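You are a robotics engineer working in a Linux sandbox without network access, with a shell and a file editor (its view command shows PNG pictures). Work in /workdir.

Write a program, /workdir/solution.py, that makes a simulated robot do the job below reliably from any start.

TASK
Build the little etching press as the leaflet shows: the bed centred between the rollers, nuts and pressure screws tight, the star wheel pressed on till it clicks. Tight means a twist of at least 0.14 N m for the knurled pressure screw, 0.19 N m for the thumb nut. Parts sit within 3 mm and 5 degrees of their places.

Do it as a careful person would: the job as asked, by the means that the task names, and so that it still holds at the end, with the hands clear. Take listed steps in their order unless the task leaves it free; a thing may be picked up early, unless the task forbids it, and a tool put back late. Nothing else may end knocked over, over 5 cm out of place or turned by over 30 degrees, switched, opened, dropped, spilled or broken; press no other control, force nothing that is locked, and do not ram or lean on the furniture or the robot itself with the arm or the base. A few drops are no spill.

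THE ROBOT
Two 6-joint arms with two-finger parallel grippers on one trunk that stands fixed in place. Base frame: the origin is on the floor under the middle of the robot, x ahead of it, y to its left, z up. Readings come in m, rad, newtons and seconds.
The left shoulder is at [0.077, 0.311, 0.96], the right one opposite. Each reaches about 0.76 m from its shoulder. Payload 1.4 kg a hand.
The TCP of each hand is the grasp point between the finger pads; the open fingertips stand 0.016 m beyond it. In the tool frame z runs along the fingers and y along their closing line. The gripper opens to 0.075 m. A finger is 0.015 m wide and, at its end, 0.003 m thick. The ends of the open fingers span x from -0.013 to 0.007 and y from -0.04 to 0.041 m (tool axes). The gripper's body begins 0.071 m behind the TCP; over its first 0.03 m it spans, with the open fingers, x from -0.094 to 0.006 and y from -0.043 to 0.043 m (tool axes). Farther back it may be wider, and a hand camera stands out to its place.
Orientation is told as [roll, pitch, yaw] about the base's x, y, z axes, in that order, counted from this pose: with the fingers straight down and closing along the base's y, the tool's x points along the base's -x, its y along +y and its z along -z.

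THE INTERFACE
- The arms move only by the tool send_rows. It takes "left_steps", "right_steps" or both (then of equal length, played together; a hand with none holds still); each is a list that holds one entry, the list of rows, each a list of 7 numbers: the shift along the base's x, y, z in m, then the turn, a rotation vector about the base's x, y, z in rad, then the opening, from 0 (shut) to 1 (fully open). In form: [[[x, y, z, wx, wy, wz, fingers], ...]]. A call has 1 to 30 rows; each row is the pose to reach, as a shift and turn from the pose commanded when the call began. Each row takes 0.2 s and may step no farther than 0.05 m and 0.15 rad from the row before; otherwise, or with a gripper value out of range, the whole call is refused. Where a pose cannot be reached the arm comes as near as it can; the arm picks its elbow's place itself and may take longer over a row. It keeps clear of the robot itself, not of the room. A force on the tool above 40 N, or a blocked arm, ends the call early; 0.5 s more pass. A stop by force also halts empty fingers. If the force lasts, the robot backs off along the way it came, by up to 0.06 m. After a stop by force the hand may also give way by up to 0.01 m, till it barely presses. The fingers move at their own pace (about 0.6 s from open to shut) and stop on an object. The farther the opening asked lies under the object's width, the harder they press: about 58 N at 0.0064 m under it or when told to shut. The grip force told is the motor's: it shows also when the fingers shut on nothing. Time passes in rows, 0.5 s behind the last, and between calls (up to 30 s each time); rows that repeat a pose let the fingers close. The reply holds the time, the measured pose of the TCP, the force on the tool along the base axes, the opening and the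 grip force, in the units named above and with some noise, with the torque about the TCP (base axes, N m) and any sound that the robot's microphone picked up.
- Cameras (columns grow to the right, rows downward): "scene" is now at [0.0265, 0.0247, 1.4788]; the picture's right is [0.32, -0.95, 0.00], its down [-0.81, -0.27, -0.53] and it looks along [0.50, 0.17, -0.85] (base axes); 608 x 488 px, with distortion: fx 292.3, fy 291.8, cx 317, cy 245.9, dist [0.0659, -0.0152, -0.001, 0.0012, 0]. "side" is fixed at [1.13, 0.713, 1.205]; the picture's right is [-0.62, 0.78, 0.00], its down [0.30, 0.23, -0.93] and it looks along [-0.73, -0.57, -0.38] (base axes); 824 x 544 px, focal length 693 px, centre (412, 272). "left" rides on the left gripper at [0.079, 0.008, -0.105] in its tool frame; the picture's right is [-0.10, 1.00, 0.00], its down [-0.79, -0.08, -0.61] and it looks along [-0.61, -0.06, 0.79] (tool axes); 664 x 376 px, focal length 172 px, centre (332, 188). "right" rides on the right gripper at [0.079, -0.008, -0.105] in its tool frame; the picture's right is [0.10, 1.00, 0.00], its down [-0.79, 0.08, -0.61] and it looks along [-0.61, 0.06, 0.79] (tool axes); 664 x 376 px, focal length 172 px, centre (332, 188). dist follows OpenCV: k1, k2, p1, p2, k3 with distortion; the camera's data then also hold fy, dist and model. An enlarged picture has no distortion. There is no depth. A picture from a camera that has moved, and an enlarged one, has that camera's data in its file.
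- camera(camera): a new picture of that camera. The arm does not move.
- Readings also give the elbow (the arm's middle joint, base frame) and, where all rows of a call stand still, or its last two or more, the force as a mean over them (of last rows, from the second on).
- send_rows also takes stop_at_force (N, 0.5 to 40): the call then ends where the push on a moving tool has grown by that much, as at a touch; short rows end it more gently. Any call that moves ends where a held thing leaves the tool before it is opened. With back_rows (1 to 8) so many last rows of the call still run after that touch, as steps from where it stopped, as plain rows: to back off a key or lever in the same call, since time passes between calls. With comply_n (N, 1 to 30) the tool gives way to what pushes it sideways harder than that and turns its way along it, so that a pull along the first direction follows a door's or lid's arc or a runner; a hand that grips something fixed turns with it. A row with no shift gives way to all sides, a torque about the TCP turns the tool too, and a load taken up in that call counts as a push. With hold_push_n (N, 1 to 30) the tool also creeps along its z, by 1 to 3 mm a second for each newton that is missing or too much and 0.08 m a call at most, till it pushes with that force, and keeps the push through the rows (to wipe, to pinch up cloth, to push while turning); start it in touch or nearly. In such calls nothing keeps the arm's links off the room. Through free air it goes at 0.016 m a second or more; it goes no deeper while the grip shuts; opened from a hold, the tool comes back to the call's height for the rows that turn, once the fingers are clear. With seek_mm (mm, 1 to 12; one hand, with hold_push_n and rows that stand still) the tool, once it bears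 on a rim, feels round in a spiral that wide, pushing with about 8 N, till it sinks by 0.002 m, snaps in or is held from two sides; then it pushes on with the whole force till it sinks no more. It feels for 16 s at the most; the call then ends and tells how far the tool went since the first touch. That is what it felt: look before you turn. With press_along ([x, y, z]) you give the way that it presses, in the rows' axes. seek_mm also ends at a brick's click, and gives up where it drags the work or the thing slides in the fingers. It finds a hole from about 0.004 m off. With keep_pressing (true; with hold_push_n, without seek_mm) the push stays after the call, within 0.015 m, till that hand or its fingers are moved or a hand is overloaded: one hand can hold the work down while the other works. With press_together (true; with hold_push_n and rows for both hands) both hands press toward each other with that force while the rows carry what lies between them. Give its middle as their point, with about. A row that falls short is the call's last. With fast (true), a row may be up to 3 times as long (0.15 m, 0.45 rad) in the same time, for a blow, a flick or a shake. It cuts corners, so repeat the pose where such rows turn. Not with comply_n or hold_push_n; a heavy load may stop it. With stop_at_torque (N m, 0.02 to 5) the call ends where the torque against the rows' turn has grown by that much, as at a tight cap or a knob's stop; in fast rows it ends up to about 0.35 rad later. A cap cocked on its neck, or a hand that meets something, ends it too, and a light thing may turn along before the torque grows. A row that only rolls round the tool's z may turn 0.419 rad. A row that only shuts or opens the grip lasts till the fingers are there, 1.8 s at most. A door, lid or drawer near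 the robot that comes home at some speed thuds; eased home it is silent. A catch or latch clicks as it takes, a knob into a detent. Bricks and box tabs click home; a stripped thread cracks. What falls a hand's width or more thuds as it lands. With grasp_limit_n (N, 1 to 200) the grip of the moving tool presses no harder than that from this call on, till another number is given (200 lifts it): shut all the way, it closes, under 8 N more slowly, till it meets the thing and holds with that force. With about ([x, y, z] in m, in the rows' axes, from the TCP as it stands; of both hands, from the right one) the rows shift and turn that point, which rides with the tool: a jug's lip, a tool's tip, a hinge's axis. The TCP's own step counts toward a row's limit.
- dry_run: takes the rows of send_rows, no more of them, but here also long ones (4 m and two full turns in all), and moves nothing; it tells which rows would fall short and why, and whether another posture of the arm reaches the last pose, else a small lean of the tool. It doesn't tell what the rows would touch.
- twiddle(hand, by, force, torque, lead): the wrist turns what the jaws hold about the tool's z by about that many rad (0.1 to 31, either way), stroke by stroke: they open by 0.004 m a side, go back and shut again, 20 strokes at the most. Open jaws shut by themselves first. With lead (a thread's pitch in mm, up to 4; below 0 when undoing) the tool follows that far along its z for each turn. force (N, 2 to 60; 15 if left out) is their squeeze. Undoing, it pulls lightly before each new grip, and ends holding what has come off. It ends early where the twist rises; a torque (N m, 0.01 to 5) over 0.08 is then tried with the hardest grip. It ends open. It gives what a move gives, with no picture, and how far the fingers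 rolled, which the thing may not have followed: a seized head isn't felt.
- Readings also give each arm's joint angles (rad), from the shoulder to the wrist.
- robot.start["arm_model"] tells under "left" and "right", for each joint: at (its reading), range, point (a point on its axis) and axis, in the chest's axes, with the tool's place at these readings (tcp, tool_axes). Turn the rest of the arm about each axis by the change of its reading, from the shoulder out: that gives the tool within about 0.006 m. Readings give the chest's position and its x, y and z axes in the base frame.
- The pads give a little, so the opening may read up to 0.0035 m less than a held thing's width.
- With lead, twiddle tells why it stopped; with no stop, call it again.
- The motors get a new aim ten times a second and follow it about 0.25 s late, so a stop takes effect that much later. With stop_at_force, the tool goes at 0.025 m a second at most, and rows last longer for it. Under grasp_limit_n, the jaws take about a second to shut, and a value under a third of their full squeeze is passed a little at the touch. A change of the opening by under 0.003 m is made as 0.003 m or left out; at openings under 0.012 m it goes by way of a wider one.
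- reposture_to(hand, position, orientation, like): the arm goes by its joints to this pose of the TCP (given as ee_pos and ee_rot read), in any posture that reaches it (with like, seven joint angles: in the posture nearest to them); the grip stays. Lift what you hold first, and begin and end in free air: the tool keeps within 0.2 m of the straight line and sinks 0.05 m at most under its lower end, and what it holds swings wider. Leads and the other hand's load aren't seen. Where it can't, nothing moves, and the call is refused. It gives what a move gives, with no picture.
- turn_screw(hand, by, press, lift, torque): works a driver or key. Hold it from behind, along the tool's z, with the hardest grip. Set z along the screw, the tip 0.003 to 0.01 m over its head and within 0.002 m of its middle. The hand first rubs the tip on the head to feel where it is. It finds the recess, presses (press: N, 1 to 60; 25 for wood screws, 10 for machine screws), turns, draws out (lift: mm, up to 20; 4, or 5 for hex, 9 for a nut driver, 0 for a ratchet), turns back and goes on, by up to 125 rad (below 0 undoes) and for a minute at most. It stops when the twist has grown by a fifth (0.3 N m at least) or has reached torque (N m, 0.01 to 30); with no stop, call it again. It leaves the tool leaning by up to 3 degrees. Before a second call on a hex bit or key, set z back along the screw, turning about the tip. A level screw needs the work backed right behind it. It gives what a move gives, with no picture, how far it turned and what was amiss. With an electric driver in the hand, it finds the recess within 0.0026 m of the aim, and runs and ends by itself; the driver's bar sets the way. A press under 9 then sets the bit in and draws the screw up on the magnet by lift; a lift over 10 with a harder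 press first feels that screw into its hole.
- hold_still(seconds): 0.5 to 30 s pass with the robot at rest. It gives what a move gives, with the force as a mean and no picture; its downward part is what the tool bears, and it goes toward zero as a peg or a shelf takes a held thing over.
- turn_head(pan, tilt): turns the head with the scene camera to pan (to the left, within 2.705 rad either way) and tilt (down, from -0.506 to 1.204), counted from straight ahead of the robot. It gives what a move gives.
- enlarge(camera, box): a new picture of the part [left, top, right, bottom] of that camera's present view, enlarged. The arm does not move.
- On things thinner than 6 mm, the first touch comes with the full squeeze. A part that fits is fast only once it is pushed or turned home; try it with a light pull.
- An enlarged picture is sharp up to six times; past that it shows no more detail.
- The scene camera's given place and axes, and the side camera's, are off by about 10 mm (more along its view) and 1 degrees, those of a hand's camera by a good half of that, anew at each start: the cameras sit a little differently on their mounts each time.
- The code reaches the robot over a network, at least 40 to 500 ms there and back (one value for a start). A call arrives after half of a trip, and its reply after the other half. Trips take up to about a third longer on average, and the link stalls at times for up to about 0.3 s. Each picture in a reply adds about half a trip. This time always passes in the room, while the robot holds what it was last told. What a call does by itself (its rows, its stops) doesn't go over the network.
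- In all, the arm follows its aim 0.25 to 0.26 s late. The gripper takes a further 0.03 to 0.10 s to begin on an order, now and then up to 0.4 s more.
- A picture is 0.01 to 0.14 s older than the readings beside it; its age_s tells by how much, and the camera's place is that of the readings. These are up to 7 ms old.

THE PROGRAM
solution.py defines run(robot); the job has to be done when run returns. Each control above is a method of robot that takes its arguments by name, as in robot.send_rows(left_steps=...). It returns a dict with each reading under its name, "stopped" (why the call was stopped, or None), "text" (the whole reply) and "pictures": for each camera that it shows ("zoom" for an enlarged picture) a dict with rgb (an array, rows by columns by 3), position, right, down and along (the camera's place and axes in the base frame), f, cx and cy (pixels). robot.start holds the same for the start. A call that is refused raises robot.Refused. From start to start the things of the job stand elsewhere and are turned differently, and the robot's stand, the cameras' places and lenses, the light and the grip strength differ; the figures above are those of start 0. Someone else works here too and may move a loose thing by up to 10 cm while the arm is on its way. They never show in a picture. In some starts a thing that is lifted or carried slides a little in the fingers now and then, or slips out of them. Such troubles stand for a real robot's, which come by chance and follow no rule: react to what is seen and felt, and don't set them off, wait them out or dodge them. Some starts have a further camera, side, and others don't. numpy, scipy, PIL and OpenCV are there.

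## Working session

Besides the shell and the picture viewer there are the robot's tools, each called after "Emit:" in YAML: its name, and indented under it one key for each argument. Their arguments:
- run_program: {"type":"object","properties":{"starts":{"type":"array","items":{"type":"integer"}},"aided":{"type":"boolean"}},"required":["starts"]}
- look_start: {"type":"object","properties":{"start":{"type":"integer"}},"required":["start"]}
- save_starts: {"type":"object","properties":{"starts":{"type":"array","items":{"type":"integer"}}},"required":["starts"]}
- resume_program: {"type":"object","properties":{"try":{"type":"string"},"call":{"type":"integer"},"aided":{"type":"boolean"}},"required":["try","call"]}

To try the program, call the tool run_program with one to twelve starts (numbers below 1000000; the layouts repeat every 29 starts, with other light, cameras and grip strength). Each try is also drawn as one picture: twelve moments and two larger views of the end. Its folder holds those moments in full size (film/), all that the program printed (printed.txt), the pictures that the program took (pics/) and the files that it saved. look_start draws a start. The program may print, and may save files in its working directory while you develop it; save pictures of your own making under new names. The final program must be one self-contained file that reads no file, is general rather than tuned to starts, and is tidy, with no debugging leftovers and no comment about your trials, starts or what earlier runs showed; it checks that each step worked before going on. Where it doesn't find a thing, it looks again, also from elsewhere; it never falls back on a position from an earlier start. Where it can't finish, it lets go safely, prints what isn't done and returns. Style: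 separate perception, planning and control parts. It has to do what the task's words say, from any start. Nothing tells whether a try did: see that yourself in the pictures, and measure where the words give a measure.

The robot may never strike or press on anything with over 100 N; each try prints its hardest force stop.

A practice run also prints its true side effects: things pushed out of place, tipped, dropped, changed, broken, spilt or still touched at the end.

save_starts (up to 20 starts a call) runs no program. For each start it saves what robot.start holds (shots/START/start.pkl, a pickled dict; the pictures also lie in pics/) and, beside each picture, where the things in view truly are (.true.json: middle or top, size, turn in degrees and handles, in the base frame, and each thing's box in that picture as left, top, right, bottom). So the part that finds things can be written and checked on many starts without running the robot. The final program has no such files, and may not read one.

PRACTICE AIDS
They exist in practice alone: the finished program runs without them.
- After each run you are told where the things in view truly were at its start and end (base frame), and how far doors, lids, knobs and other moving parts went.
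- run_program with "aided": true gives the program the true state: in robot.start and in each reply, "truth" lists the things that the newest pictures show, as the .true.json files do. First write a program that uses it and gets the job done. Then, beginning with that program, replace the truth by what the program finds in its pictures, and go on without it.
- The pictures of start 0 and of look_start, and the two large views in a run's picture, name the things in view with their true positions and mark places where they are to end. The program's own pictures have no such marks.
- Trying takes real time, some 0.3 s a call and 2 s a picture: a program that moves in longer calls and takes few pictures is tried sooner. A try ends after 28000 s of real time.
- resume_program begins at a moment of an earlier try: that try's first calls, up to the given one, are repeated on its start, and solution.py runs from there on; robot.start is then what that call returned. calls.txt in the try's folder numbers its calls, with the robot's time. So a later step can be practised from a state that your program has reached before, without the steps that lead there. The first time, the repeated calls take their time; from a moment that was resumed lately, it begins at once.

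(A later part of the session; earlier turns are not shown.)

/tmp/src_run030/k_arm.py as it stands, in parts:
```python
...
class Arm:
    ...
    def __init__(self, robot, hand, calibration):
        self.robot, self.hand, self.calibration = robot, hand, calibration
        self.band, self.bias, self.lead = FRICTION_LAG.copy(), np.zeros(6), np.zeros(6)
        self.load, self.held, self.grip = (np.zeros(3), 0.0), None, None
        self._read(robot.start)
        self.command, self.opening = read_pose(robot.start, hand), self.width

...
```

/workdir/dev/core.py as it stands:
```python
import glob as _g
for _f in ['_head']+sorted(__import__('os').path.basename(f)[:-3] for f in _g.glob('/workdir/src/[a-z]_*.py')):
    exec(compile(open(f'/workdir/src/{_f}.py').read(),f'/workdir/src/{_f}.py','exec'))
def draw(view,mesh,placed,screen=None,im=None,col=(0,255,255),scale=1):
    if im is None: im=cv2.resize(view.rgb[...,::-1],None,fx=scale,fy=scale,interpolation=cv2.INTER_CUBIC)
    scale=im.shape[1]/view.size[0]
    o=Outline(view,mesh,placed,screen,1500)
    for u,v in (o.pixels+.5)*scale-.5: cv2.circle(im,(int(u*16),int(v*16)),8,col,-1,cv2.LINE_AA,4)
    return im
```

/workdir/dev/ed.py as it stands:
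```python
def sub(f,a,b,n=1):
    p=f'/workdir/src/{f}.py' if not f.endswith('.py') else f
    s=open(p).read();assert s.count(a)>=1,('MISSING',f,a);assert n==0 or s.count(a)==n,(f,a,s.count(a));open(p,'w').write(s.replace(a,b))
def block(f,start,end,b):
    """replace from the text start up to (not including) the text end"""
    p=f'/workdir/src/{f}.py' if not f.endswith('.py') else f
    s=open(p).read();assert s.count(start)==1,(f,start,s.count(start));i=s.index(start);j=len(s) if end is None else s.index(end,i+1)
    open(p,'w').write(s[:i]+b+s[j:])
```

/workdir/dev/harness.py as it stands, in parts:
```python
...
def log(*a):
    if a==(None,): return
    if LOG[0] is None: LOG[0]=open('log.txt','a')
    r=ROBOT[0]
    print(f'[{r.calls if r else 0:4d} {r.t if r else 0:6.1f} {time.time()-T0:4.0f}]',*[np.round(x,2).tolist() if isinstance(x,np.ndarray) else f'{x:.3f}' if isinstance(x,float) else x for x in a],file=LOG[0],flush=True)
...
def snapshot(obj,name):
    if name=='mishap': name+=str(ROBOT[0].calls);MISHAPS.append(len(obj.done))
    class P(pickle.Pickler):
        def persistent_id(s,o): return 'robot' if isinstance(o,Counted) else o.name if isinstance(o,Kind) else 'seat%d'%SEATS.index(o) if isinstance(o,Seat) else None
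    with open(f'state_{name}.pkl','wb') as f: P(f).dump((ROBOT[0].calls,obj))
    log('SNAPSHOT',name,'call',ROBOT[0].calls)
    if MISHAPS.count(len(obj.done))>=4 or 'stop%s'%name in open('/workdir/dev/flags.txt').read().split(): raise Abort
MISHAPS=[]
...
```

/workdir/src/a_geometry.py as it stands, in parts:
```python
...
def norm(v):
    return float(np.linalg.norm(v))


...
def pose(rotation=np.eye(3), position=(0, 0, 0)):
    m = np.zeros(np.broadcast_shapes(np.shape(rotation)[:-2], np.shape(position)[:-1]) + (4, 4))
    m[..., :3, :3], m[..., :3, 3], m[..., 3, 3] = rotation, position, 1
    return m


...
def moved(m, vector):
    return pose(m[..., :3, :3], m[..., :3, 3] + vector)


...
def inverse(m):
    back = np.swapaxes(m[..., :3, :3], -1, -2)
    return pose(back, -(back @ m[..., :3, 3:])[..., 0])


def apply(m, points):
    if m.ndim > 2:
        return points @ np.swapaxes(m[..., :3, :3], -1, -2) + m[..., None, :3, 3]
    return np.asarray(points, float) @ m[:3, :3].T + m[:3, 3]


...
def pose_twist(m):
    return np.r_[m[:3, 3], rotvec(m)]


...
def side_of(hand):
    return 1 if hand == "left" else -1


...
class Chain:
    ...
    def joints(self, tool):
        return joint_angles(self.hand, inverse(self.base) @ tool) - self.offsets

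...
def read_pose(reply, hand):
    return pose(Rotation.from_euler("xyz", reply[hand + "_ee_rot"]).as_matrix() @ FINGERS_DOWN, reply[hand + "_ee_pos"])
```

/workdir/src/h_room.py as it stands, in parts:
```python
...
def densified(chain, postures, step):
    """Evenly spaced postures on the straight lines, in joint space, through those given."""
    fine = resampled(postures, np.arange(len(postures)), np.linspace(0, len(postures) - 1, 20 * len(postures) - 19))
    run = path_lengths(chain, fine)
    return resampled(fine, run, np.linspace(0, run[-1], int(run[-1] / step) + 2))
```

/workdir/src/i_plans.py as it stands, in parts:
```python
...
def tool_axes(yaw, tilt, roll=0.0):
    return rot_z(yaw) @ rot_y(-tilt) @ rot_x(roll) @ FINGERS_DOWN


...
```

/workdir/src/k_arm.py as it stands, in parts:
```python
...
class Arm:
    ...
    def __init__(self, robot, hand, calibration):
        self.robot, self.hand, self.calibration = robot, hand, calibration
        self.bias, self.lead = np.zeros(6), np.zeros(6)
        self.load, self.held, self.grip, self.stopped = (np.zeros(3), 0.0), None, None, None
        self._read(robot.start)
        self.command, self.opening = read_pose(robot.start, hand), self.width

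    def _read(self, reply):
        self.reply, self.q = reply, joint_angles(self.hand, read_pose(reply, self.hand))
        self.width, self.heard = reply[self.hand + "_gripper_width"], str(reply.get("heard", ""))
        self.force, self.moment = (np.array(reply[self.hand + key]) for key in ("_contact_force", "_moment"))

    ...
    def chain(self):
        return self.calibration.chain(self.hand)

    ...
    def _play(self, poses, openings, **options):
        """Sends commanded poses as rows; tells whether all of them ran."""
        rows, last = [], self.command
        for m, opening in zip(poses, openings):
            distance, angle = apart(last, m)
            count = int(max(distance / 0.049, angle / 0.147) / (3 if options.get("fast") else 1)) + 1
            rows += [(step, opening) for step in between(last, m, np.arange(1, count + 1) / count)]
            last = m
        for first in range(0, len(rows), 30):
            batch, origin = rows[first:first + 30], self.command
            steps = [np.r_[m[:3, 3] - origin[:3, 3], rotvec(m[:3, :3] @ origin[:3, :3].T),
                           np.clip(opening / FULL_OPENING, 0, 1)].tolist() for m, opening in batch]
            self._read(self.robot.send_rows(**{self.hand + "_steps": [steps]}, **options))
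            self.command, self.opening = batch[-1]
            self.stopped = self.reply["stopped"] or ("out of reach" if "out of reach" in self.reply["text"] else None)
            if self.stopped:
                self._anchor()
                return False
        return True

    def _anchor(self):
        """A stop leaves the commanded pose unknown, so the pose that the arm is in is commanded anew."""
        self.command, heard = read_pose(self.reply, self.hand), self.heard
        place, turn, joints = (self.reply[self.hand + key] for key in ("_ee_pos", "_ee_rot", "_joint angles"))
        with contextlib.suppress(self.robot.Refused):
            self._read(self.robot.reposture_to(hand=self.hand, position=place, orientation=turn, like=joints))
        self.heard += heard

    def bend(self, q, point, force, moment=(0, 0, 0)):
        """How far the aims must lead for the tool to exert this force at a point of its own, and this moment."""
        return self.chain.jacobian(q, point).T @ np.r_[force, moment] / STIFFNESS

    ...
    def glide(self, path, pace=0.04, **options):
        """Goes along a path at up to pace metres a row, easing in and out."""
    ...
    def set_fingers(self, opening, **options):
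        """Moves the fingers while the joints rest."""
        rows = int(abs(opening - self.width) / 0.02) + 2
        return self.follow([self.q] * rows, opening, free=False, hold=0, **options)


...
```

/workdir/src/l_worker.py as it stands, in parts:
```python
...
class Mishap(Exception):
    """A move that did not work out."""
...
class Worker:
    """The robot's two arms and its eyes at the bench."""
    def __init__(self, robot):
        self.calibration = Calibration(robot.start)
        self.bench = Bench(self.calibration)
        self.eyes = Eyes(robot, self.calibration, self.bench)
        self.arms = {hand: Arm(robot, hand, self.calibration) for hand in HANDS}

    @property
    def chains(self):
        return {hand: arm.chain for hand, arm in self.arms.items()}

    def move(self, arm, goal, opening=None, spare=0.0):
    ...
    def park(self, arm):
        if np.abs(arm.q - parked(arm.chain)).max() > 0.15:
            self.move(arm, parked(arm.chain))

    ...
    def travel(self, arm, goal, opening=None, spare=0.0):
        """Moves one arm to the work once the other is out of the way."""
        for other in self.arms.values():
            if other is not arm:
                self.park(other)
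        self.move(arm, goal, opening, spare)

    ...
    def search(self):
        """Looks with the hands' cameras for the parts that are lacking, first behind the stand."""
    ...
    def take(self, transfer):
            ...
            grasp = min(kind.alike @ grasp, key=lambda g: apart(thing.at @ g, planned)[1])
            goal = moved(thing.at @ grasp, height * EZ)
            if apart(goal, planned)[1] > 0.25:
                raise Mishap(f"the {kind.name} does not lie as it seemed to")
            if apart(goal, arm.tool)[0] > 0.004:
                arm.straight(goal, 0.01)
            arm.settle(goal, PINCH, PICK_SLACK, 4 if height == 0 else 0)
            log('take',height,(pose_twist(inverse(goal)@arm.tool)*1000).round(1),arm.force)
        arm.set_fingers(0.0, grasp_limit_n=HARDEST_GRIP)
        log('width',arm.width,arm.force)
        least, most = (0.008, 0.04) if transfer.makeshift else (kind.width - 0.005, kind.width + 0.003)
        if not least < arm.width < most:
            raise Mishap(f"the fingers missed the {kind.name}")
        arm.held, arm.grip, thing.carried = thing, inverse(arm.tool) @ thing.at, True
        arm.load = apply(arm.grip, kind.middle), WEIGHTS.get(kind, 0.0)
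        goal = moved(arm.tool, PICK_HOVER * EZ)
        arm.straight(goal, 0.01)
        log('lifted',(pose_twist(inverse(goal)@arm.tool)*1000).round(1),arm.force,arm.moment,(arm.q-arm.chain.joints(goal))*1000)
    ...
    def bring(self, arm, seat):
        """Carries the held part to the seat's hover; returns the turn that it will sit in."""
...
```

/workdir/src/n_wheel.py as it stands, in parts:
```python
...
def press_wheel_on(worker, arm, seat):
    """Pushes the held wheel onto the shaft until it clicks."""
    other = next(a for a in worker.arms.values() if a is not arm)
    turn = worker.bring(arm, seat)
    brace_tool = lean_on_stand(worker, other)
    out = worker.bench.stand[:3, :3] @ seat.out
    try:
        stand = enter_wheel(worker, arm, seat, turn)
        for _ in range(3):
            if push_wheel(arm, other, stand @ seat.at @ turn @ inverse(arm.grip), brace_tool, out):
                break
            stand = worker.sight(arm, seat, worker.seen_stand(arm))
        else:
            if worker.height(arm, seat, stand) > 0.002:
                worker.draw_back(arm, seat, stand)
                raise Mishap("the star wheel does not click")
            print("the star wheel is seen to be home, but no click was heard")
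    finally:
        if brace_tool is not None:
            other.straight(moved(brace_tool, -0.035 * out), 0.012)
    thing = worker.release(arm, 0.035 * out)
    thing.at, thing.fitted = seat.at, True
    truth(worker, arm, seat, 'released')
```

```bash
cd /workdir && cat > dev/exp.py <<'E'
from harness import *
import harness
def main(old):
    robot=ROBOT[0];w=Worker(robot);L,R=w.arms['left'],w.arms['right']
    Q={}
    for arm in (L,R):
        s=side_of(arm.hand);Q[arm]=arm.chain.joints(pose(tool_axes(0,30*DEG),(.45,s*.35,1.02)))
        arm.glide(densified(arm.chain,[arm.q,Q[arm]],.01))
    def probe(tag):
        c=R.command;out=[]
        for d in (.03,-.03):
            R._play([moved(c,d*EZ)]*3+[c]*4,[.07]*7);out.append(pose_twist(inverse(c)@read_pose(R.reply,'right'))*1000)
        log(tag,np.mean(out,0).round(1))
    probe('before');probe('before')
    c=L.command
    r=L._play([moved(c,np.array([0,.02*k,.01*k])) for k in range(1,6)],[.07]*5,stop_at_force=.5);log('ran',r,L.stopped)
    probe('after');probe('after')
    R._anchor();probe('anchored')
E
echo "exp" > dev/flags.txt
```

```text
(no output)
```

Emit:
run_program:
  starts: [0]
  aided: true

```text
start 0: the program ran to its end; ended at 30 s after 15 calls; force stops 0; side effects: none; picture: runs/045_start0/film.png
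truly, at the start (base frame, m): press stand middle [0.424, 0.134, 0.825], turned 95.0 degrees; long drive roller middle [0.345, 0.425, 0.765], turned 6.0 degrees; short pressure roller middle [0.422, 0.432, 0.765], turned 167.0 degrees; press bed middle [0.495, 0.295, 0.751], turned -90.0 degrees; bearing block middle [0.317, -0.131, 0.754], turned -45.0 degrees; bridge middle [0.649, 0.407, 0.748], turned -15.0 degrees; bearing block middle [0.497, -0.239, 0.754], turned -16.0 degrees; bridge middle [0.523, 0.562, 0.748], turned 83.0 degrees; knurled pressure screw middle [0.611, -0.204, 0.768], turned -98.0 degrees; thumb nut middle [0.388, -0.128, 0.747], turned -110.0 degrees; thumb nut middle [0.37, -0.072, 0.747], turned -68.0 degrees; knurled pressure screw middle [0.603, -0.263, 0.768], turned -98.0 degrees; thumb nut middle [0.426, -0.184, 0.747], turned -81.0 degrees; thumb nut middle [0.439, -0.259, 0.747], turned -118.0 degrees; star wheel middle [0.511, -0.046, 0.754], turned -39.0 degrees; roller cradle middle [0.384, 0.435, 0.747], turned -94.0 degrees
truly, at the end (base frame, m): press stand middle [0.424, 0.134, 0.825], turned 95.0 degrees; long drive roller middle [0.345, 0.425, 0.765], turned 6.0 degrees; short pressure roller middle [0.422, 0.432, 0.765], turned 167.0 degrees; press bed middle [0.495, 0.295, 0.751], turned -90.0 degrees; bearing block middle [0.317, -0.131, 0.754], turned -45.0 degrees; bridge middle [0.649, 0.407, 0.748], turned -15.0 degrees; bearing block middle [0.497, -0.239, 0.754], turned -16.0 degrees; bridge middle [0.523, 0.562, 0.748], turned 83.0 degrees; knurled pressure screw middle [0.611, -0.204, 0.768], turned -98.0 degrees; thumb nut middle [0.388, -0.128, 0.747], turned -110.0 degrees; thumb nut middle [0.37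, -0.072, 0.747], turned -68.0 degrees; knurled pressure screw middle [0.603, -0.263, 0.768], turned -98.0 degrees; thumb nut middle [0.426, -0.184, 0.747], turned -81.0 degrees; thumb nut middle [0.439, -0.259, 0.747], turned -118.0 degrees; star wheel middle [0.511, -0.046, 0.754], turned -39.0 degrees; roller cradle middle [0.384, 0.435, 0.747], turned -94.0 degrees
```

```bash
cd /workdir && cat runs/045_start0/log.txt | cut -c1-250; grep -n "STOP\|SHORT\|TEXT" runs/044_start20/log.txt | cut -c1-260 | head; awk '$2=="r"' runs/044_start20/moves.txt | cut -c1-200 | sed -n 6,22p
```

```text
[   1    2.6    1] MOVED press stand [424.0, 134.0, 825.0, 95.0]
[   4    9.4    4] before [1.5, -1.7, 1.0, 9.4, 3.7, -4.3]
[   6   13.7    6] before [0.5, -1.8, 0.3, 8.9, 0.2, -5.2]
[   7   15.0    6] STOP stopped in row 1 (left hand): the force on the tool changed by as much as was asked; the commanded pose now lies on the row's line, as far along as the tool got
[   8   15.9    7] ran False stopped in row 1 (left hand): the force on the tool changed by as much as was asked; the commanded pose now lies on the row's line, as far along as the tool got
[  10   20.2    9] after [3.5, -3.2, 3.9, 11.3, 4.6, -2.6]
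[  12   24.5   10] after [4.3, -3.2, 4.7, 12.3, 7.1, -2.5]
[  15   29.7   12] anchored [-0.7, -0.1, -0.2, -0.0, -1.0, -0.0]
2:[   4    8.3    6] TEXT taken
149:[ 130  202.2  193] STOP stopped in row 7 (left hand): the held thing left the tool; the commanded pose is now the measured one
40 r 11 1 q  1270   341  1612   676  2278  1393 | step   437   380  -564   578   792  1247 | err     3     2    -1     0     3     2 | bias     0     3     1     3    -0     1
43 r 5 1 q  1070   951   524  1372  2079  1435 | step  -197   597 -1065   688  -200    43 | err    -3    12   -23     8     0    -1 | bias     2    -1     5    -0    -0     2
46 r 23 1 q  -937   -60  1679  1210  1576    38 | step -2006 -1009  1156  -162  -499 -1397 | err    -1    -2    -1    -0    -4    -0 | bias     2    -1     5    -0     0     2
212 r 19 1 q   539   650  1856  -204  1984   412 | step  1477   705   198 -1445   410   371 | err    -1     4   -22    30    -2     4 | bias     2    -1     7    -2     1     1
214 r 5 1 q   537   698  1877  -277  1988   412 | step     1    47    34   -92     3    -3 | err    -3     1   -13    20     1     2 | bias     2    -2    11    -6     0     0
216 r 5 1 q   536   756  1892  -350  1978   411 | step    -0    57    22   -89    -4    -5 | err    -1     1    -7    16    -7     4 | bias     2    -2    13   -11     3    -1
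217 r 2 1 q   535   754  1891  -348  1982   411 | step     0     0     0    -4     5     0 | err    -1    -2    -1     5    -1     1 | bias     2    -2    13   -12     3    -1
219 r 2 1 q   534   754  1890  -347  1981   406 | step     0     0     0    -6     0   -11 | err    -1     0    -1     8    -0     6 | bias     2    -2    13   -15     3    -3
220 r 2 1 q   534   754  1890  -346  1982   408 | step     0     0     0    -5     0    -1 | err     0    -0    -0     6     1     3 | bias     2    -2    13   -17     3    -4
221 r 2 1 q   534   754  1890  -346  1982   408 | step     0     0     0    -5     0    -3 | err    -0     0     0     4    -0     2 | bias     2    -2    13   -19     3    -5
222 r 2 1 q   534   754  1890  -346  1982   408 | step     0     0     0    -5     0    -2 | err     0     0     0     5     0     2 | bias     2    -2    13   -20     3    -5
223 r 3 0 q   533   754  1891  -347  1981   407 | step     0     0     0     0     0     0 | err    -0    -0     1    -1    -1    -0 | bias     2    -2    13   -20     3    -5
224 r 7 1 q   533   656  1870  -213  1980   407 | step    -1  -106   -15   121    -0    -1 | err     0     8    -6    14    -0     0 | bias     2    -5    15   -20     3    -5
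226 r 13 1 q  1002   603  1383   533  2241   809 | step   466   -58  -492   741   274   402 | err     2     5     5     5   -14     0 | bias     1    -6    14   -20     5    -6
229 r 4 1 q   990   594  1426   475  2243   807 | step    -3   -15    46   -67    17    -1 | err    -8     6    -3    10   -14    -0 | bias     4    -8    16   -20     9    -5
230 r 2 1 q   991   589  1426   475  2229   818 | step     0    -8     0     0    -7    14 | err     0     3     0    -0    -8    -3 | bias     4    -9    16   -20    12    -4
231 r 2 1 q   991   585  1427   474  2232   819 | step     0    -3     0     0     9     4 | err     0    -0     1    -1    -5    -2 | bias     4    -9    16   -20    14    -3
```

```bash
cd /workdir && cat dev/ed.py && cat > /tmp/e.py <<'E'
import sys;sys.path.insert(0,'/workdir/dev')
from ed import *
sub('k_arm','''        self.load, self.held, self.grip, self.stopped = (np.zeros(3), 0.0), None, None, None
''','''        self.load, self.held, self.grip = (np.zeros(3), 0.0), None, None
        self.other, self.stopped = None, None
''')
sub('k_arm','''                self._anchor()
                return False''','''                self.anchor_both()
                return False''')
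block('k_arm','    def _anchor(self):','    def bend(','''    def anchor_both(self):
        """A stop leaves both arms' commanded poses unknown, so the poses that they are in are commanded anew."""
        reply = self.reply
        for arm in (self, self.other):
            arm._read(reply)
            arm.command, heard = read_pose(reply, arm.hand), arm.heard
            place, turn, joints = (reply[arm.hand + key] for key in ("_ee_pos", "_ee_rot", "_joint angles"))
            with contextlib.suppress(self.robot.Refused):
                reply = self.robot.reposture_to(hand=arm.hand, position=place, orientation=turn, like=joints)
            arm._read(reply)
            arm.heard += heard

''')
sub('l_worker','''for hand in HANDS}

    @property''','''for hand in HANDS}
        left, right = self.arms.values()
        left.other, right.other = right, left
        left.anchor_both()

    @property''')
sub('l_worker','''        for other in self.arms.values():
            if other is not arm:
                self.park(other)
''','''        self.park(arm.other)
''')
sub('l_worker','''        arm.set_fingers(0.0, grasp_limit_n=HARDEST_GRIP)
        log('width\'''','''        if norm(apply(goal, PINCH) - apply(arm.tool, PINCH)) > 0.005:
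            raise Mishap(f"the hand does not get to the {kind.name}")
        arm.set_fingers(0.0, grasp_limit_n=HARDEST_GRIP)
        log('width\'''')
sub('n_wheel','''    other = next(a for a in worker.arms.values() if a is not arm)
    turn = worker.bring(arm, seat)''','''    other, turn = arm.other, worker.bring(arm, seat)''')
E
python /tmp/e.py && sed -n 55,80p src/k_arm.py; grep -h "take 0.000" runs/04[24]_*/log.txt | python -c "
import sys,re,numpy as np
v=np.array([eval(re.search(r'take 0.000 (\[.*?\])',l).group(1)) for l in sys.stdin]);n=np.linalg.norm(v[:,:3],axis=1);print(len(n),np.sort(n)[-12:])"
```

```text
def sub(f,a,b,n=1):
    p=f'/workdir/src/{f}.py' if not f.endswith('.py') else f
    s=open(p).read();assert s.count(a)>=1,('MISSING',f,a);assert n==0 or s.count(a)==n,(f,a,s.count(a));open(p,'w').write(s.replace(a,b))
def block(f,start,end,b):
    """replace from the text start up to (not including) the text end"""
    p=f'/workdir/src/{f}.py' if not f.endswith('.py') else f
    s=open(p).read();assert s.count(start)==1,(f,start,s.count(start));i=s.index(start);j=len(s) if end is None else s.index(end,i+1)
    open(p,'w').write(s[:i]+b+s[j:])
                           np.clip(opening / FULL_OPENING, 0, 1)].tolist() for m, opening in batch]
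            self._read(self.robot.send_rows(**{self.hand + "_steps": [steps]}, **options))
            self.command, self.opening = batch[-1]
            self.stopped = self.reply["stopped"] or ("out of reach" if "out of reach" in self.reply["text"] else None)
            if self.stopped:
                self.anchor_both()
                return False
        return True

    def anchor_both(self):
        """A stop leaves both arms' commanded poses unknown, so the poses that they are in are commanded anew."""
        reply = self.reply
        for arm in (self, self.other):
            arm._read(reply)
            arm.command, heard = read_pose(reply, arm.hand), arm.heard
            place, turn, joints = (reply[arm.hand + key] for key in ("_ee_pos", "_ee_rot", "_joint angles"))
            with contextlib.suppress(self.robot.Refused):
                reply = self.robot.reposture_to(hand=arm.hand, position=place, orientation=turn, like=joints)
            arm._read(reply)
            arm.heard += heard

    def bend(self, q, point, force, moment=(0, 0, 0)):
        """How far the aims must lead for the tool to exert this force at a point of its own, and this moment."""
        return self.chain.jacobian(q, point).T @ np.r_[force, moment] / STIFFNESS

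    def follow(self, postures, opening=None, lead=0.0, free=True, hold=1, **options):
315 [ 4.46878059  5.03189825  5.32353266  5.62316637  6.59090282 12.00749766
 12.28657804 12.76009404 31.70678161 32.53398223 39.28434803 39.68387582]
```

```bash
cd /workdir && sed -i 's/PINCH)) > 0.005:\r\?$/PINCH)) > 0.006:/' src/l_worker.py && grep -n "0.006:" src/l_worker.py; echo "released" > dev/flags.txt; cat dev/layouts.py | head -20; cd dev && python -c "import harness"
```

```text
146:        if norm(apply(goal, PINCH) - apply(arm.tool, PINCH)) > 0.006:
from core import *; import json,glob
KIND={'press stand':STAND,'long drive roller':DRIVE_ROLLER,'short pressure roller':PRESSURE_ROLLER,'press bed':BED,'bearing block':BLOCK,'bridge':BRIDGE,'knurled pressure screw':SCREW,'thumb nut':NUT,'star wheel':WHEEL,'roller cradle':CRADLE,'screw holder':HOLDER}
def from_truth(T):
    out=[];cr=[t for t in T if t['name']=='roller cradle'];sc=[t for t in T if 'pressure screw' in t['name']]
    ro=[t for t in T if t['name'].endswith(' roller')]
    for t in T:
        k=KIND.get(t['name']);x,y,z=t['centre'];a=t['yaw']*DEG
        if k is None or k is HOLDER: continue
        if k is STAND: m=flat_pose(x,y,.74,a%math.pi-math.pi/2)
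        elif k.axis==1:
            a=wrap(cr[0]['yaw']*DEG+math.pi/2,math.pi) if cr else 0;m=flat_pose(x,y,z,a)@shift(*-k.middle)
        elif k is SCREW: m=flat_pose(x,y,.742,0)
        else: m=flat_pose(x,y,.74,a+math.pi/2)
        out.append((k,m))
    if len(sc)==2:
        a,b=(np.array(t['centre']) for t in sc);out.append((HOLDER,flat_pose(*(a+b)[:2]/2,.74,math.atan2(*(a-b)[1::-1]))))
    return out
def layout(s):
    T=[]
    for f in sorted(glob.glob(f'/workdir/shots/{s%29}/pics/*.true.json')):
```

Emit:
run_program:
  starts: [10,11,12,14,15,20]
  aided: true

```text
start 10: the program ran to its end; ended at 2178 s after 1086 calls; force stops 0; side effects: none; picture: runs/046_start10/film.png
truly, at the start (base frame, m): press stand middle [0.404, 0.039, 0.825], turned -98.0 degrees; long drive roller middle [0.293, 0.355, 0.765], turned -2.0 degrees; short pressure roller middle [0.37, 0.35, 0.765], turned 159.0 degrees; press bed middle [0.408, 0.192, 0.751], turned -92.0 degrees; bearing block middle [0.387, -0.415, 0.754], turned -73.0 degrees; bridge middle [0.642, 0.142, 0.748], turned -13.0 degrees; bearing block middle [0.611, -0.005, 0.754], turned 133.0 degrees; bridge middle [0.514, 0.362, 0.748], turned 113.0 degrees; knurled pressure screw middle [0.496, -0.293, 0.768], turned -99.0 degrees; thumb nut middle [0.262, -0.143, 0.747], turned -110.0 degrees; thumb nut middle [0.369, -0.284, 0.747], turned -92.0 degrees; knurled pressure screw middle [0.487, -0.352, 0.768], turned -99.0 degrees; thumb nut middle [0.292, -0.296, 0.747], turned -98.0 degrees; thumb nut middle [0.378, -0.365, 0.747], turned -62.0 degrees; star wheel middle [0.423, -0.146, 0.754], turned -50.0 degrees; roller cradle middle [0.333, 0.359, 0.747], turned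 -102.0 degrees
truly, at the end (base frame, m): press stand middle [0.404, 0.039, 0.825], turned -98.0 degrees; long drive roller middle [0.402, 0.029, 0.812], turned -8.0 degrees; short pressure roller middle [0.404, 0.04, 0.854], turned 171.0 degrees; press bed middle [0.404, 0.04, 0.841], turned -98.0 degrees; bearing block middle [0.395, -0.019, 0.874], turned -98.0 degrees; bridge middle [0.395, -0.02, 0.898], turned -98.0 degrees; bearing block middle [0.412, 0.098, 0.874], turned 82.0 degrees; bridge middle [0.413, 0.097, 0.898], turned 82.0 degrees; knurled pressure screw middle [0.395, -0.02, 0.914], turned -45.0 degrees; thumb nut middle [0.456, 0.091, 0.909], turned -48.0 degrees; thumb nut middle [0.369, 0.104, 0.909], turned -80.0 degrees; knurled pressure screw middle [0.413, 0.097, 0.914], turned -24.0 degrees; thumb nut middle [0.439, -0.026, 0.909], turned -167.0 degrees; thumb nut middle [0.352, -0.013, 0.909], turned -66.0 degrees; star wheel middle [0.391, -0.044, 0.812], turned 172.0 degrees; roller cradle middle [0.332, 0.359, 0.747], turned -102.0 degrees
trouble: the left arm was stopped on its way: stopped in row 9 (left hand): the held thing left the tool; the commanded pose is now the measured one
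the press is built

start 11: the program ran to its end; ended at 1997 s after 1267 calls; force stops 0; side effects: none; picture: runs/046_start11/film.png
truly, at the start (base frame, m): press stand middle [0.493, 0.095, 0.825], turned -99.0 degrees; long drive roller middle [0.478, 0.439, 0.765], turned -12.0 degrees; short pressure roller middle [0.553, 0.421, 0.765], turned 148.0 degrees; press bed middle [0.482, 0.248, 0.751], turned -91.0 degrees; bearing block middle [0.317, -0.195, 0.754], turned 46.0 degrees; bridge middle [0.728, 0.448, 0.748], turned -9.0 degrees; bearing block middle [0.315, 0.145, 0.754], turned 109.0 degrees; bridge middle [0.664, 0.262, 0.748], turned -21.0 degrees; knurled pressure screw middle [0.552, -0.258, 0.768], turned -70.0 degrees; thumb nut middle [0.338, -0.072, 0.747], turned -84.0 degrees; thumb nut middle [0.38, -0.213, 0.747], turned 157.0 degrees; knurled pressure screw middle [0.573, -0.314, 0.768], turned -70.0 degrees; thumb nut middle [0.391, -0.154, 0.747], turned 174.0 degrees; thumb nut middle [0.443, -0.204, 0.747], turned -61.0 degrees; star wheel middle [0.576, -0.097, 0.754], turned -44.0 degrees; screw holder middle [0.562, -0.286, 0.75], turned -70.0 degrees
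truly, at the end (base frame, m): press stand middle [0.493, 0.093, 0.825], turned -100.0 degrees; long drive roller middle [0.491, 0.083, 0.812], turned -10.0 degrees; short pressure roller middle [0.493, 0.093, 0.854], turned -9.0 degrees; press bed middle [0.493, 0.094, 0.841], turned -99.0 degrees; bearing block middle [0.483, 0.036, 0.874], turned 81.0 degrees; bridge middle [0.482, 0.034, 0.898], turned -100.0 degrees; bearing block middle [0.503, 0.152, 0.874], turned 81.0 degrees; bridge middle [0.502, 0.152, 0.898], turned -100.0 degrees; knurled pressure screw middle [0.502, 0.152, 0.914], turned -29.0 degrees; thumb nut middle [0.546, 0.144, 0.909], turned -30.0 degrees; thumb nut middle [0.44, 0.042, 0.909], turned 151.0 degrees; knurled pressure screw middle [0.482, 0.034, 0.914], turned -1.0 degrees; thumb nut middle [0.526, 0.028, 0.909], turned -152.0 degrees; thumb nut middle [0.459, 0.159, 0.909], turned -16.0 degrees; star wheel middle [0.479, 0.01, 0.812], turned 170.0 degrees; roller cradle middle [0.517, 0.436, 0.747], turned -113.0 degrees
trouble: the bed is not where it was
the press is built

start 12: the program ran to its end; ended at 332 s after 246 calls; force stops 0; side effects: none; picture: runs/046_start12/film.png
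truly, at the start (base frame, m): press stand middle [0.56, 0.033, 0.825], turned 93.0 degrees; long drive roller middle [0.344, 0.372, 0.765], turned 8.0 degrees; short pressure roller middle [0.42, 0.381, 0.765], turned 169.0 degrees; press bed middle [0.486, 0.192, 0.751], turned -96.0 degrees; bearing block middle [0.534, -0.338, 0.754], turned 172.0 degrees; bridge middle [0.674, 0.351, 0.748], turned -143.0 degrees; bearing block middle [0.39, -0.098, 0.754], turned -33.0 degrees; bridge middle [0.538, 0.359, 0.748], turned 20.0 degrees; knurled pressure screw middle [0.643, -0.287, 0.768], turned -80.0 degrees; thumb nut middle [0.399, -0.193, 0.747], turned -16.0 degrees; thumb nut middle [0.316, -0.24, 0.747], turned -89.0 degrees; knurled pressure screw middle [0.654, -0.346, 0.768], turned -80.0 degrees; thumb nut middle [0.419, -0.378, 0.747], turned -102.0 degrees; thumb nut middle [0.373, -0.267, 0.747], turned 9.0 degrees; star wheel middle [0.532, -0.143, 0.754], turned -45.0 degrees; roller cradle middle [0.382, 0.383, 0.747], turned -92.0 degrees
truly, at the end (base frame, m): press stand middle [0.56, 0.033, 0.825], turned 93.0 degrees; long drive roller middle [0.561, 0.022, 0.812], turned 3.0 degrees; short pressure roller middle [0.56, 0.033, 0.854], turned 3.0 degrees; press bed middle [0.56, 0.034, 0.841], turned -87.0 degrees; bearing block middle [0.436, -0.344, 0.751], turned 123.0 degrees; bridge middle [0.674, 0.351, 0.748], turned -143.0 degrees; bearing block middle [0.563, -0.026, 0.874], turned -87.0 degrees; bridge middle [0.538, 0.359, 0.748], turned 20.0 degrees; knurled pressure screw middle [0.643, -0.287, 0.768], turned -80.0 degrees; thumb nut middle [0.399, -0.193, 0.747], turned -16.0 degrees; thumb nut middle [0.316, -0.24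, 0.747], turned -89.0 degrees; knurled pressure screw middle [0.654, -0.346, 0.768], turned -80.0 degrees; thumb nut middle [0.419, -0.378, 0.747], turned -102.0 degrees; thumb nut middle [0.373, -0.267, 0.747], turned 9.0 degrees; star wheel middle [0.532, -0.143, 0.754], turned -45.0 degrees; roller cradle middle [0.381, 0.383, 0.747], turned -92.0 degrees
trouble: the bearing block is not in the hand
trouble: no hand can bring a bearing block to its place
trouble: no hand can bring a bearing block to its place

start 14: the program ran to its end; ended at 2155 s after 1066 calls; force stops 0; side effects: none; picture: runs/046_start14/film.png
truly, at the start (base frame, m): press stand middle [0.504, -0.012, 0.825], turned 97.0 degrees; long drive roller middle [0.448, 0.307, 0.765], turned -15.0 degrees; short pressure roller middle [0.522, 0.285, 0.765], turned 145.0 degrees; press bed middle [0.477, 0.145, 0.751], turned -88.0 degrees; bearing block middle [0.34, 0.04, 0.754], turned -147.0 degrees; bridge middle [0.732, 0.309, 0.748], turned -26.0 degrees; bearing block middle [0.409, -0.433, 0.754], turned 157.0 degrees; bridge middle [0.657, 0.241, 0.748], turned -5.0 degrees; knurled pressure screw middle [0.54, -0.357, 0.768], turned -83.0 degrees; thumb nut middle [0.385, -0.174, 0.747], turned -111.0 degrees; thumb nut middle [0.391, -0.317, 0.747], turned -116.0 degrees; knurled pressure screw middle [0.547, -0.416, 0.768], turned -83.0 degrees; thumb nut middle [0.34, -0.359, 0.747], turned 175.0 degrees; thumb nut middle [0.439, -0.358, 0.747], turned -85.0 degrees; star wheel middle [0.582, -0.218, 0.754], turned -49.0 degrees; roller cradle middle [0.488, 0.301, 0.747], turned -116.0 degrees
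truly, at the end (base frame, m): press stand middle [0.503, -0.008, 0.825], turned 99.0 degrees; long drive roller middle [0.504, -0.018, 0.812], turned 9.0 degrees; short pressure roller middle [0.503, -0.008, 0.854], turned 9.0 degrees; press bed middle [0.502, -0.009, 0.841], turned -81.0 degrees; bearing block middle [0.494, 0.05, 0.874], turned -81.0 degrees; bridge middle [0.513, -0.066, 0.898], turned -80.0 degrees; bearing block middle [0.512, -0.066, 0.874], turned 99.0 degrees; bridge middle [0.494, 0.049, 0.898], turned -81.0 degrees; knurled pressure screw middle [0.494, 0.049, 0.914], turned -27.0 degrees; thumb nut middle [0.537, 0.057, 0.909], turned -70.0 degrees; thumb nut middle [0.45, 0.043, 0.909], turned -108.0 degrees; knurled pressure screw middle [0.513, -0.066, 0.914], turned -26.0 degrees; thumb nut middle [0.469, -0.073, 0.909], turned -87.0 degrees; thumb nut middle [0.556, -0.059, 0.909], turned -68.0 degrees; star wheel middle [0.516, -0.091, 0.812], turned -171.0 degrees; roller cradle middle [0.487, 0.302, 0.747], turned -115.0 degrees
the press is built

start 15: the program ran to its end; ended at 2095 s after 1016 calls; force stops 0; side effects: none; picture: runs/046_start15/film.png
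truly, at the start (base frame, m): press stand middle [0.454, 0.088, 0.825], turned -95.0 degrees; long drive roller middle [0.355, 0.392, 0.765], turned 22.0 degrees; short pressure roller middle [0.427, 0.42, 0.765], turned -177.0 degrees; press bed middle [0.517, 0.257, 0.751], turned -90.0 degrees; bearing block middle [0.658, 0.12, 0.754], turned -77.0 degrees; bridge middle [0.548, 0.486, 0.748], turned 165.0 degrees; bearing block middle [0.415, -0.052, 0.754], turned 156.0 degrees; bridge middle [0.556, 0.35, 0.748], turned 76.0 degrees; knurled pressure screw middle [0.582, -0.24, 0.768], turned -77.0 degrees; thumb nut middle [0.406, -0.117, 0.747], turned -80.0 degrees; thumb nut middle [0.395, -0.195, 0.747], turned -76.0 degrees; knurled pressure screw middle [0.595, -0.298, 0.768], turned -77.0 degrees; thumb nut middle [0.484, -0.276, 0.747], turned -62.0 degrees; thumb nut middle [0.404, -0.267, 0.747], turned -164.0 degrees; star wheel middle [0.547, -0.095, 0.754], turned -51.0 degrees; roller cradle middle [0.39, 0.412, 0.747], turned -78.0 degrees
truly, at the end (base frame, m): press stand middle [0.453, 0.088, 0.825], turned -95.0 degrees; long drive roller middle [0.452, 0.078, 0.812], turned -5.0 degrees; short pressure roller middle [0.453, 0.09, 0.854], turned -5.0 degrees; press bed middle [0.454, 0.09, 0.841], turned -95.0 degrees; bearing block middle [0.459, 0.148, 0.874], turned -95.0 degrees; bridge middle [0.448, 0.029, 0.898], turned 85.0 degrees; bearing block middle [0.448, 0.03, 0.874], turned 85.0 degrees; bridge middle [0.459, 0.146, 0.898], turned 85.0 degrees; knurled pressure screw middle [0.459, 0.146, 0.914], turned -23.0 degrees; thumb nut middle [0.502, 0.143, 0.909], turned -42.0 degrees; thumb nut middle [0.492, 0.026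, 0.909], turned -27.0 degrees; knurled pressure screw middle [0.448, 0.029, 0.914], turned -20.0 degrees; thumb nut middle [0.415, 0.151, 0.909], turned -30.0 degrees; thumb nut middle [0.404, 0.033, 0.909], turned -155.0 degrees; star wheel middle [0.445, 0.005, 0.812], turned 175.0 degrees; roller cradle middle [0.389, 0.412, 0.747], turned -78.0 degrees
the press is built

start 20: the program ran to its end; ended at 2007 s after 1098 calls; force stops 0; side effects: none; picture: runs/046_start20/film.png
truly, at the start (base frame, m): press stand middle [0.421, 0.146, 0.825], turned -89.0 degrees; long drive roller middle [0.29, 0.453, 0.765], turned -2.0 degrees; short pressure roller middle [0.367, 0.448, 0.765], turned 158.0 degrees; press bed middle [0.404, 0.3, 0.751], turned -89.0 degrees; bearing block middle [0.693, -0.208, 0.754], turned 144.0 degrees; bridge middle [0.592, 0.6, 0.748], turned -162.0 degrees; bearing block middle [0.539, -0.086, 0.754], turned 90.0 degrees; bridge middle [0.604, 0.182, 0.748], turned 66.0 degrees; knurled pressure screw middle [0.457, -0.206, 0.768], turned -79.0 degrees; thumb nut middle [0.263, -0.11, 0.747], turned -99.0 degrees; thumb nut middle [0.372, -0.165, 0.747], turned 73.0 degrees; knurled pressure screw middle [0.469, -0.264, 0.768], turned -79.0 degrees; thumb nut middle [0.309, -0.25, 0.747], turned -116.0 degrees; thumb nut middle [0.273, -0.196, 0.747], turned -108.0 degrees; star wheel middle [0.395, -0.043, 0.754], turned -54.0 degrees; roller cradle middle [0.33, 0.457, 0.747], turned -103.0 degrees
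truly, at the end (base frame, m): press stand middle [0.421, 0.146, 0.825], turned -89.0 degrees; long drive roller middle [0.421, 0.135, 0.812], turned 1.0 degrees; short pressure roller middle [0.421, 0.146, 0.854], turned -179.0 degrees; press bed middle [0.421, 0.147, 0.841], turned 91.0 degrees; bearing block middle [0.42, 0.205, 0.874], turned -89.0 degrees; bridge middle [0.421, 0.086, 0.898], turned 91.0 degrees; bearing block middle [0.421, 0.087, 0.874], turned 91.0 degrees; bridge middle [0.42, 0.205, 0.898], turned 91.0 degrees; knurled pressure screw middle [0.42, 0.205, 0.914], turned -30.0 degrees; thumb nut middle [0.464, 0.206, 0.909], turned -42.0 degrees; thumb nut middle [0.376, 0.204, 0.909], turned 47.0 degrees; knurled pressure screw middle [0.421, 0.086, 0.914], turned -18.0 degrees; thumb nut middle [0.378, 0.086, 0.909], turned 173.0 degrees; thumb nut middle [0.466, 0.088, 0.909], turned -11.0 degrees; star wheel middle [0.422, 0.062, 0.812], turned -179.0 degrees; roller cradle middle [0.329, 0.457, 0.747], turned -103.0 degrees
trouble: the right arm was stopped on its way: stopped in row 5 (right hand): the held thing left the tool; the commanded pose is now the measured one
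the press is built
```

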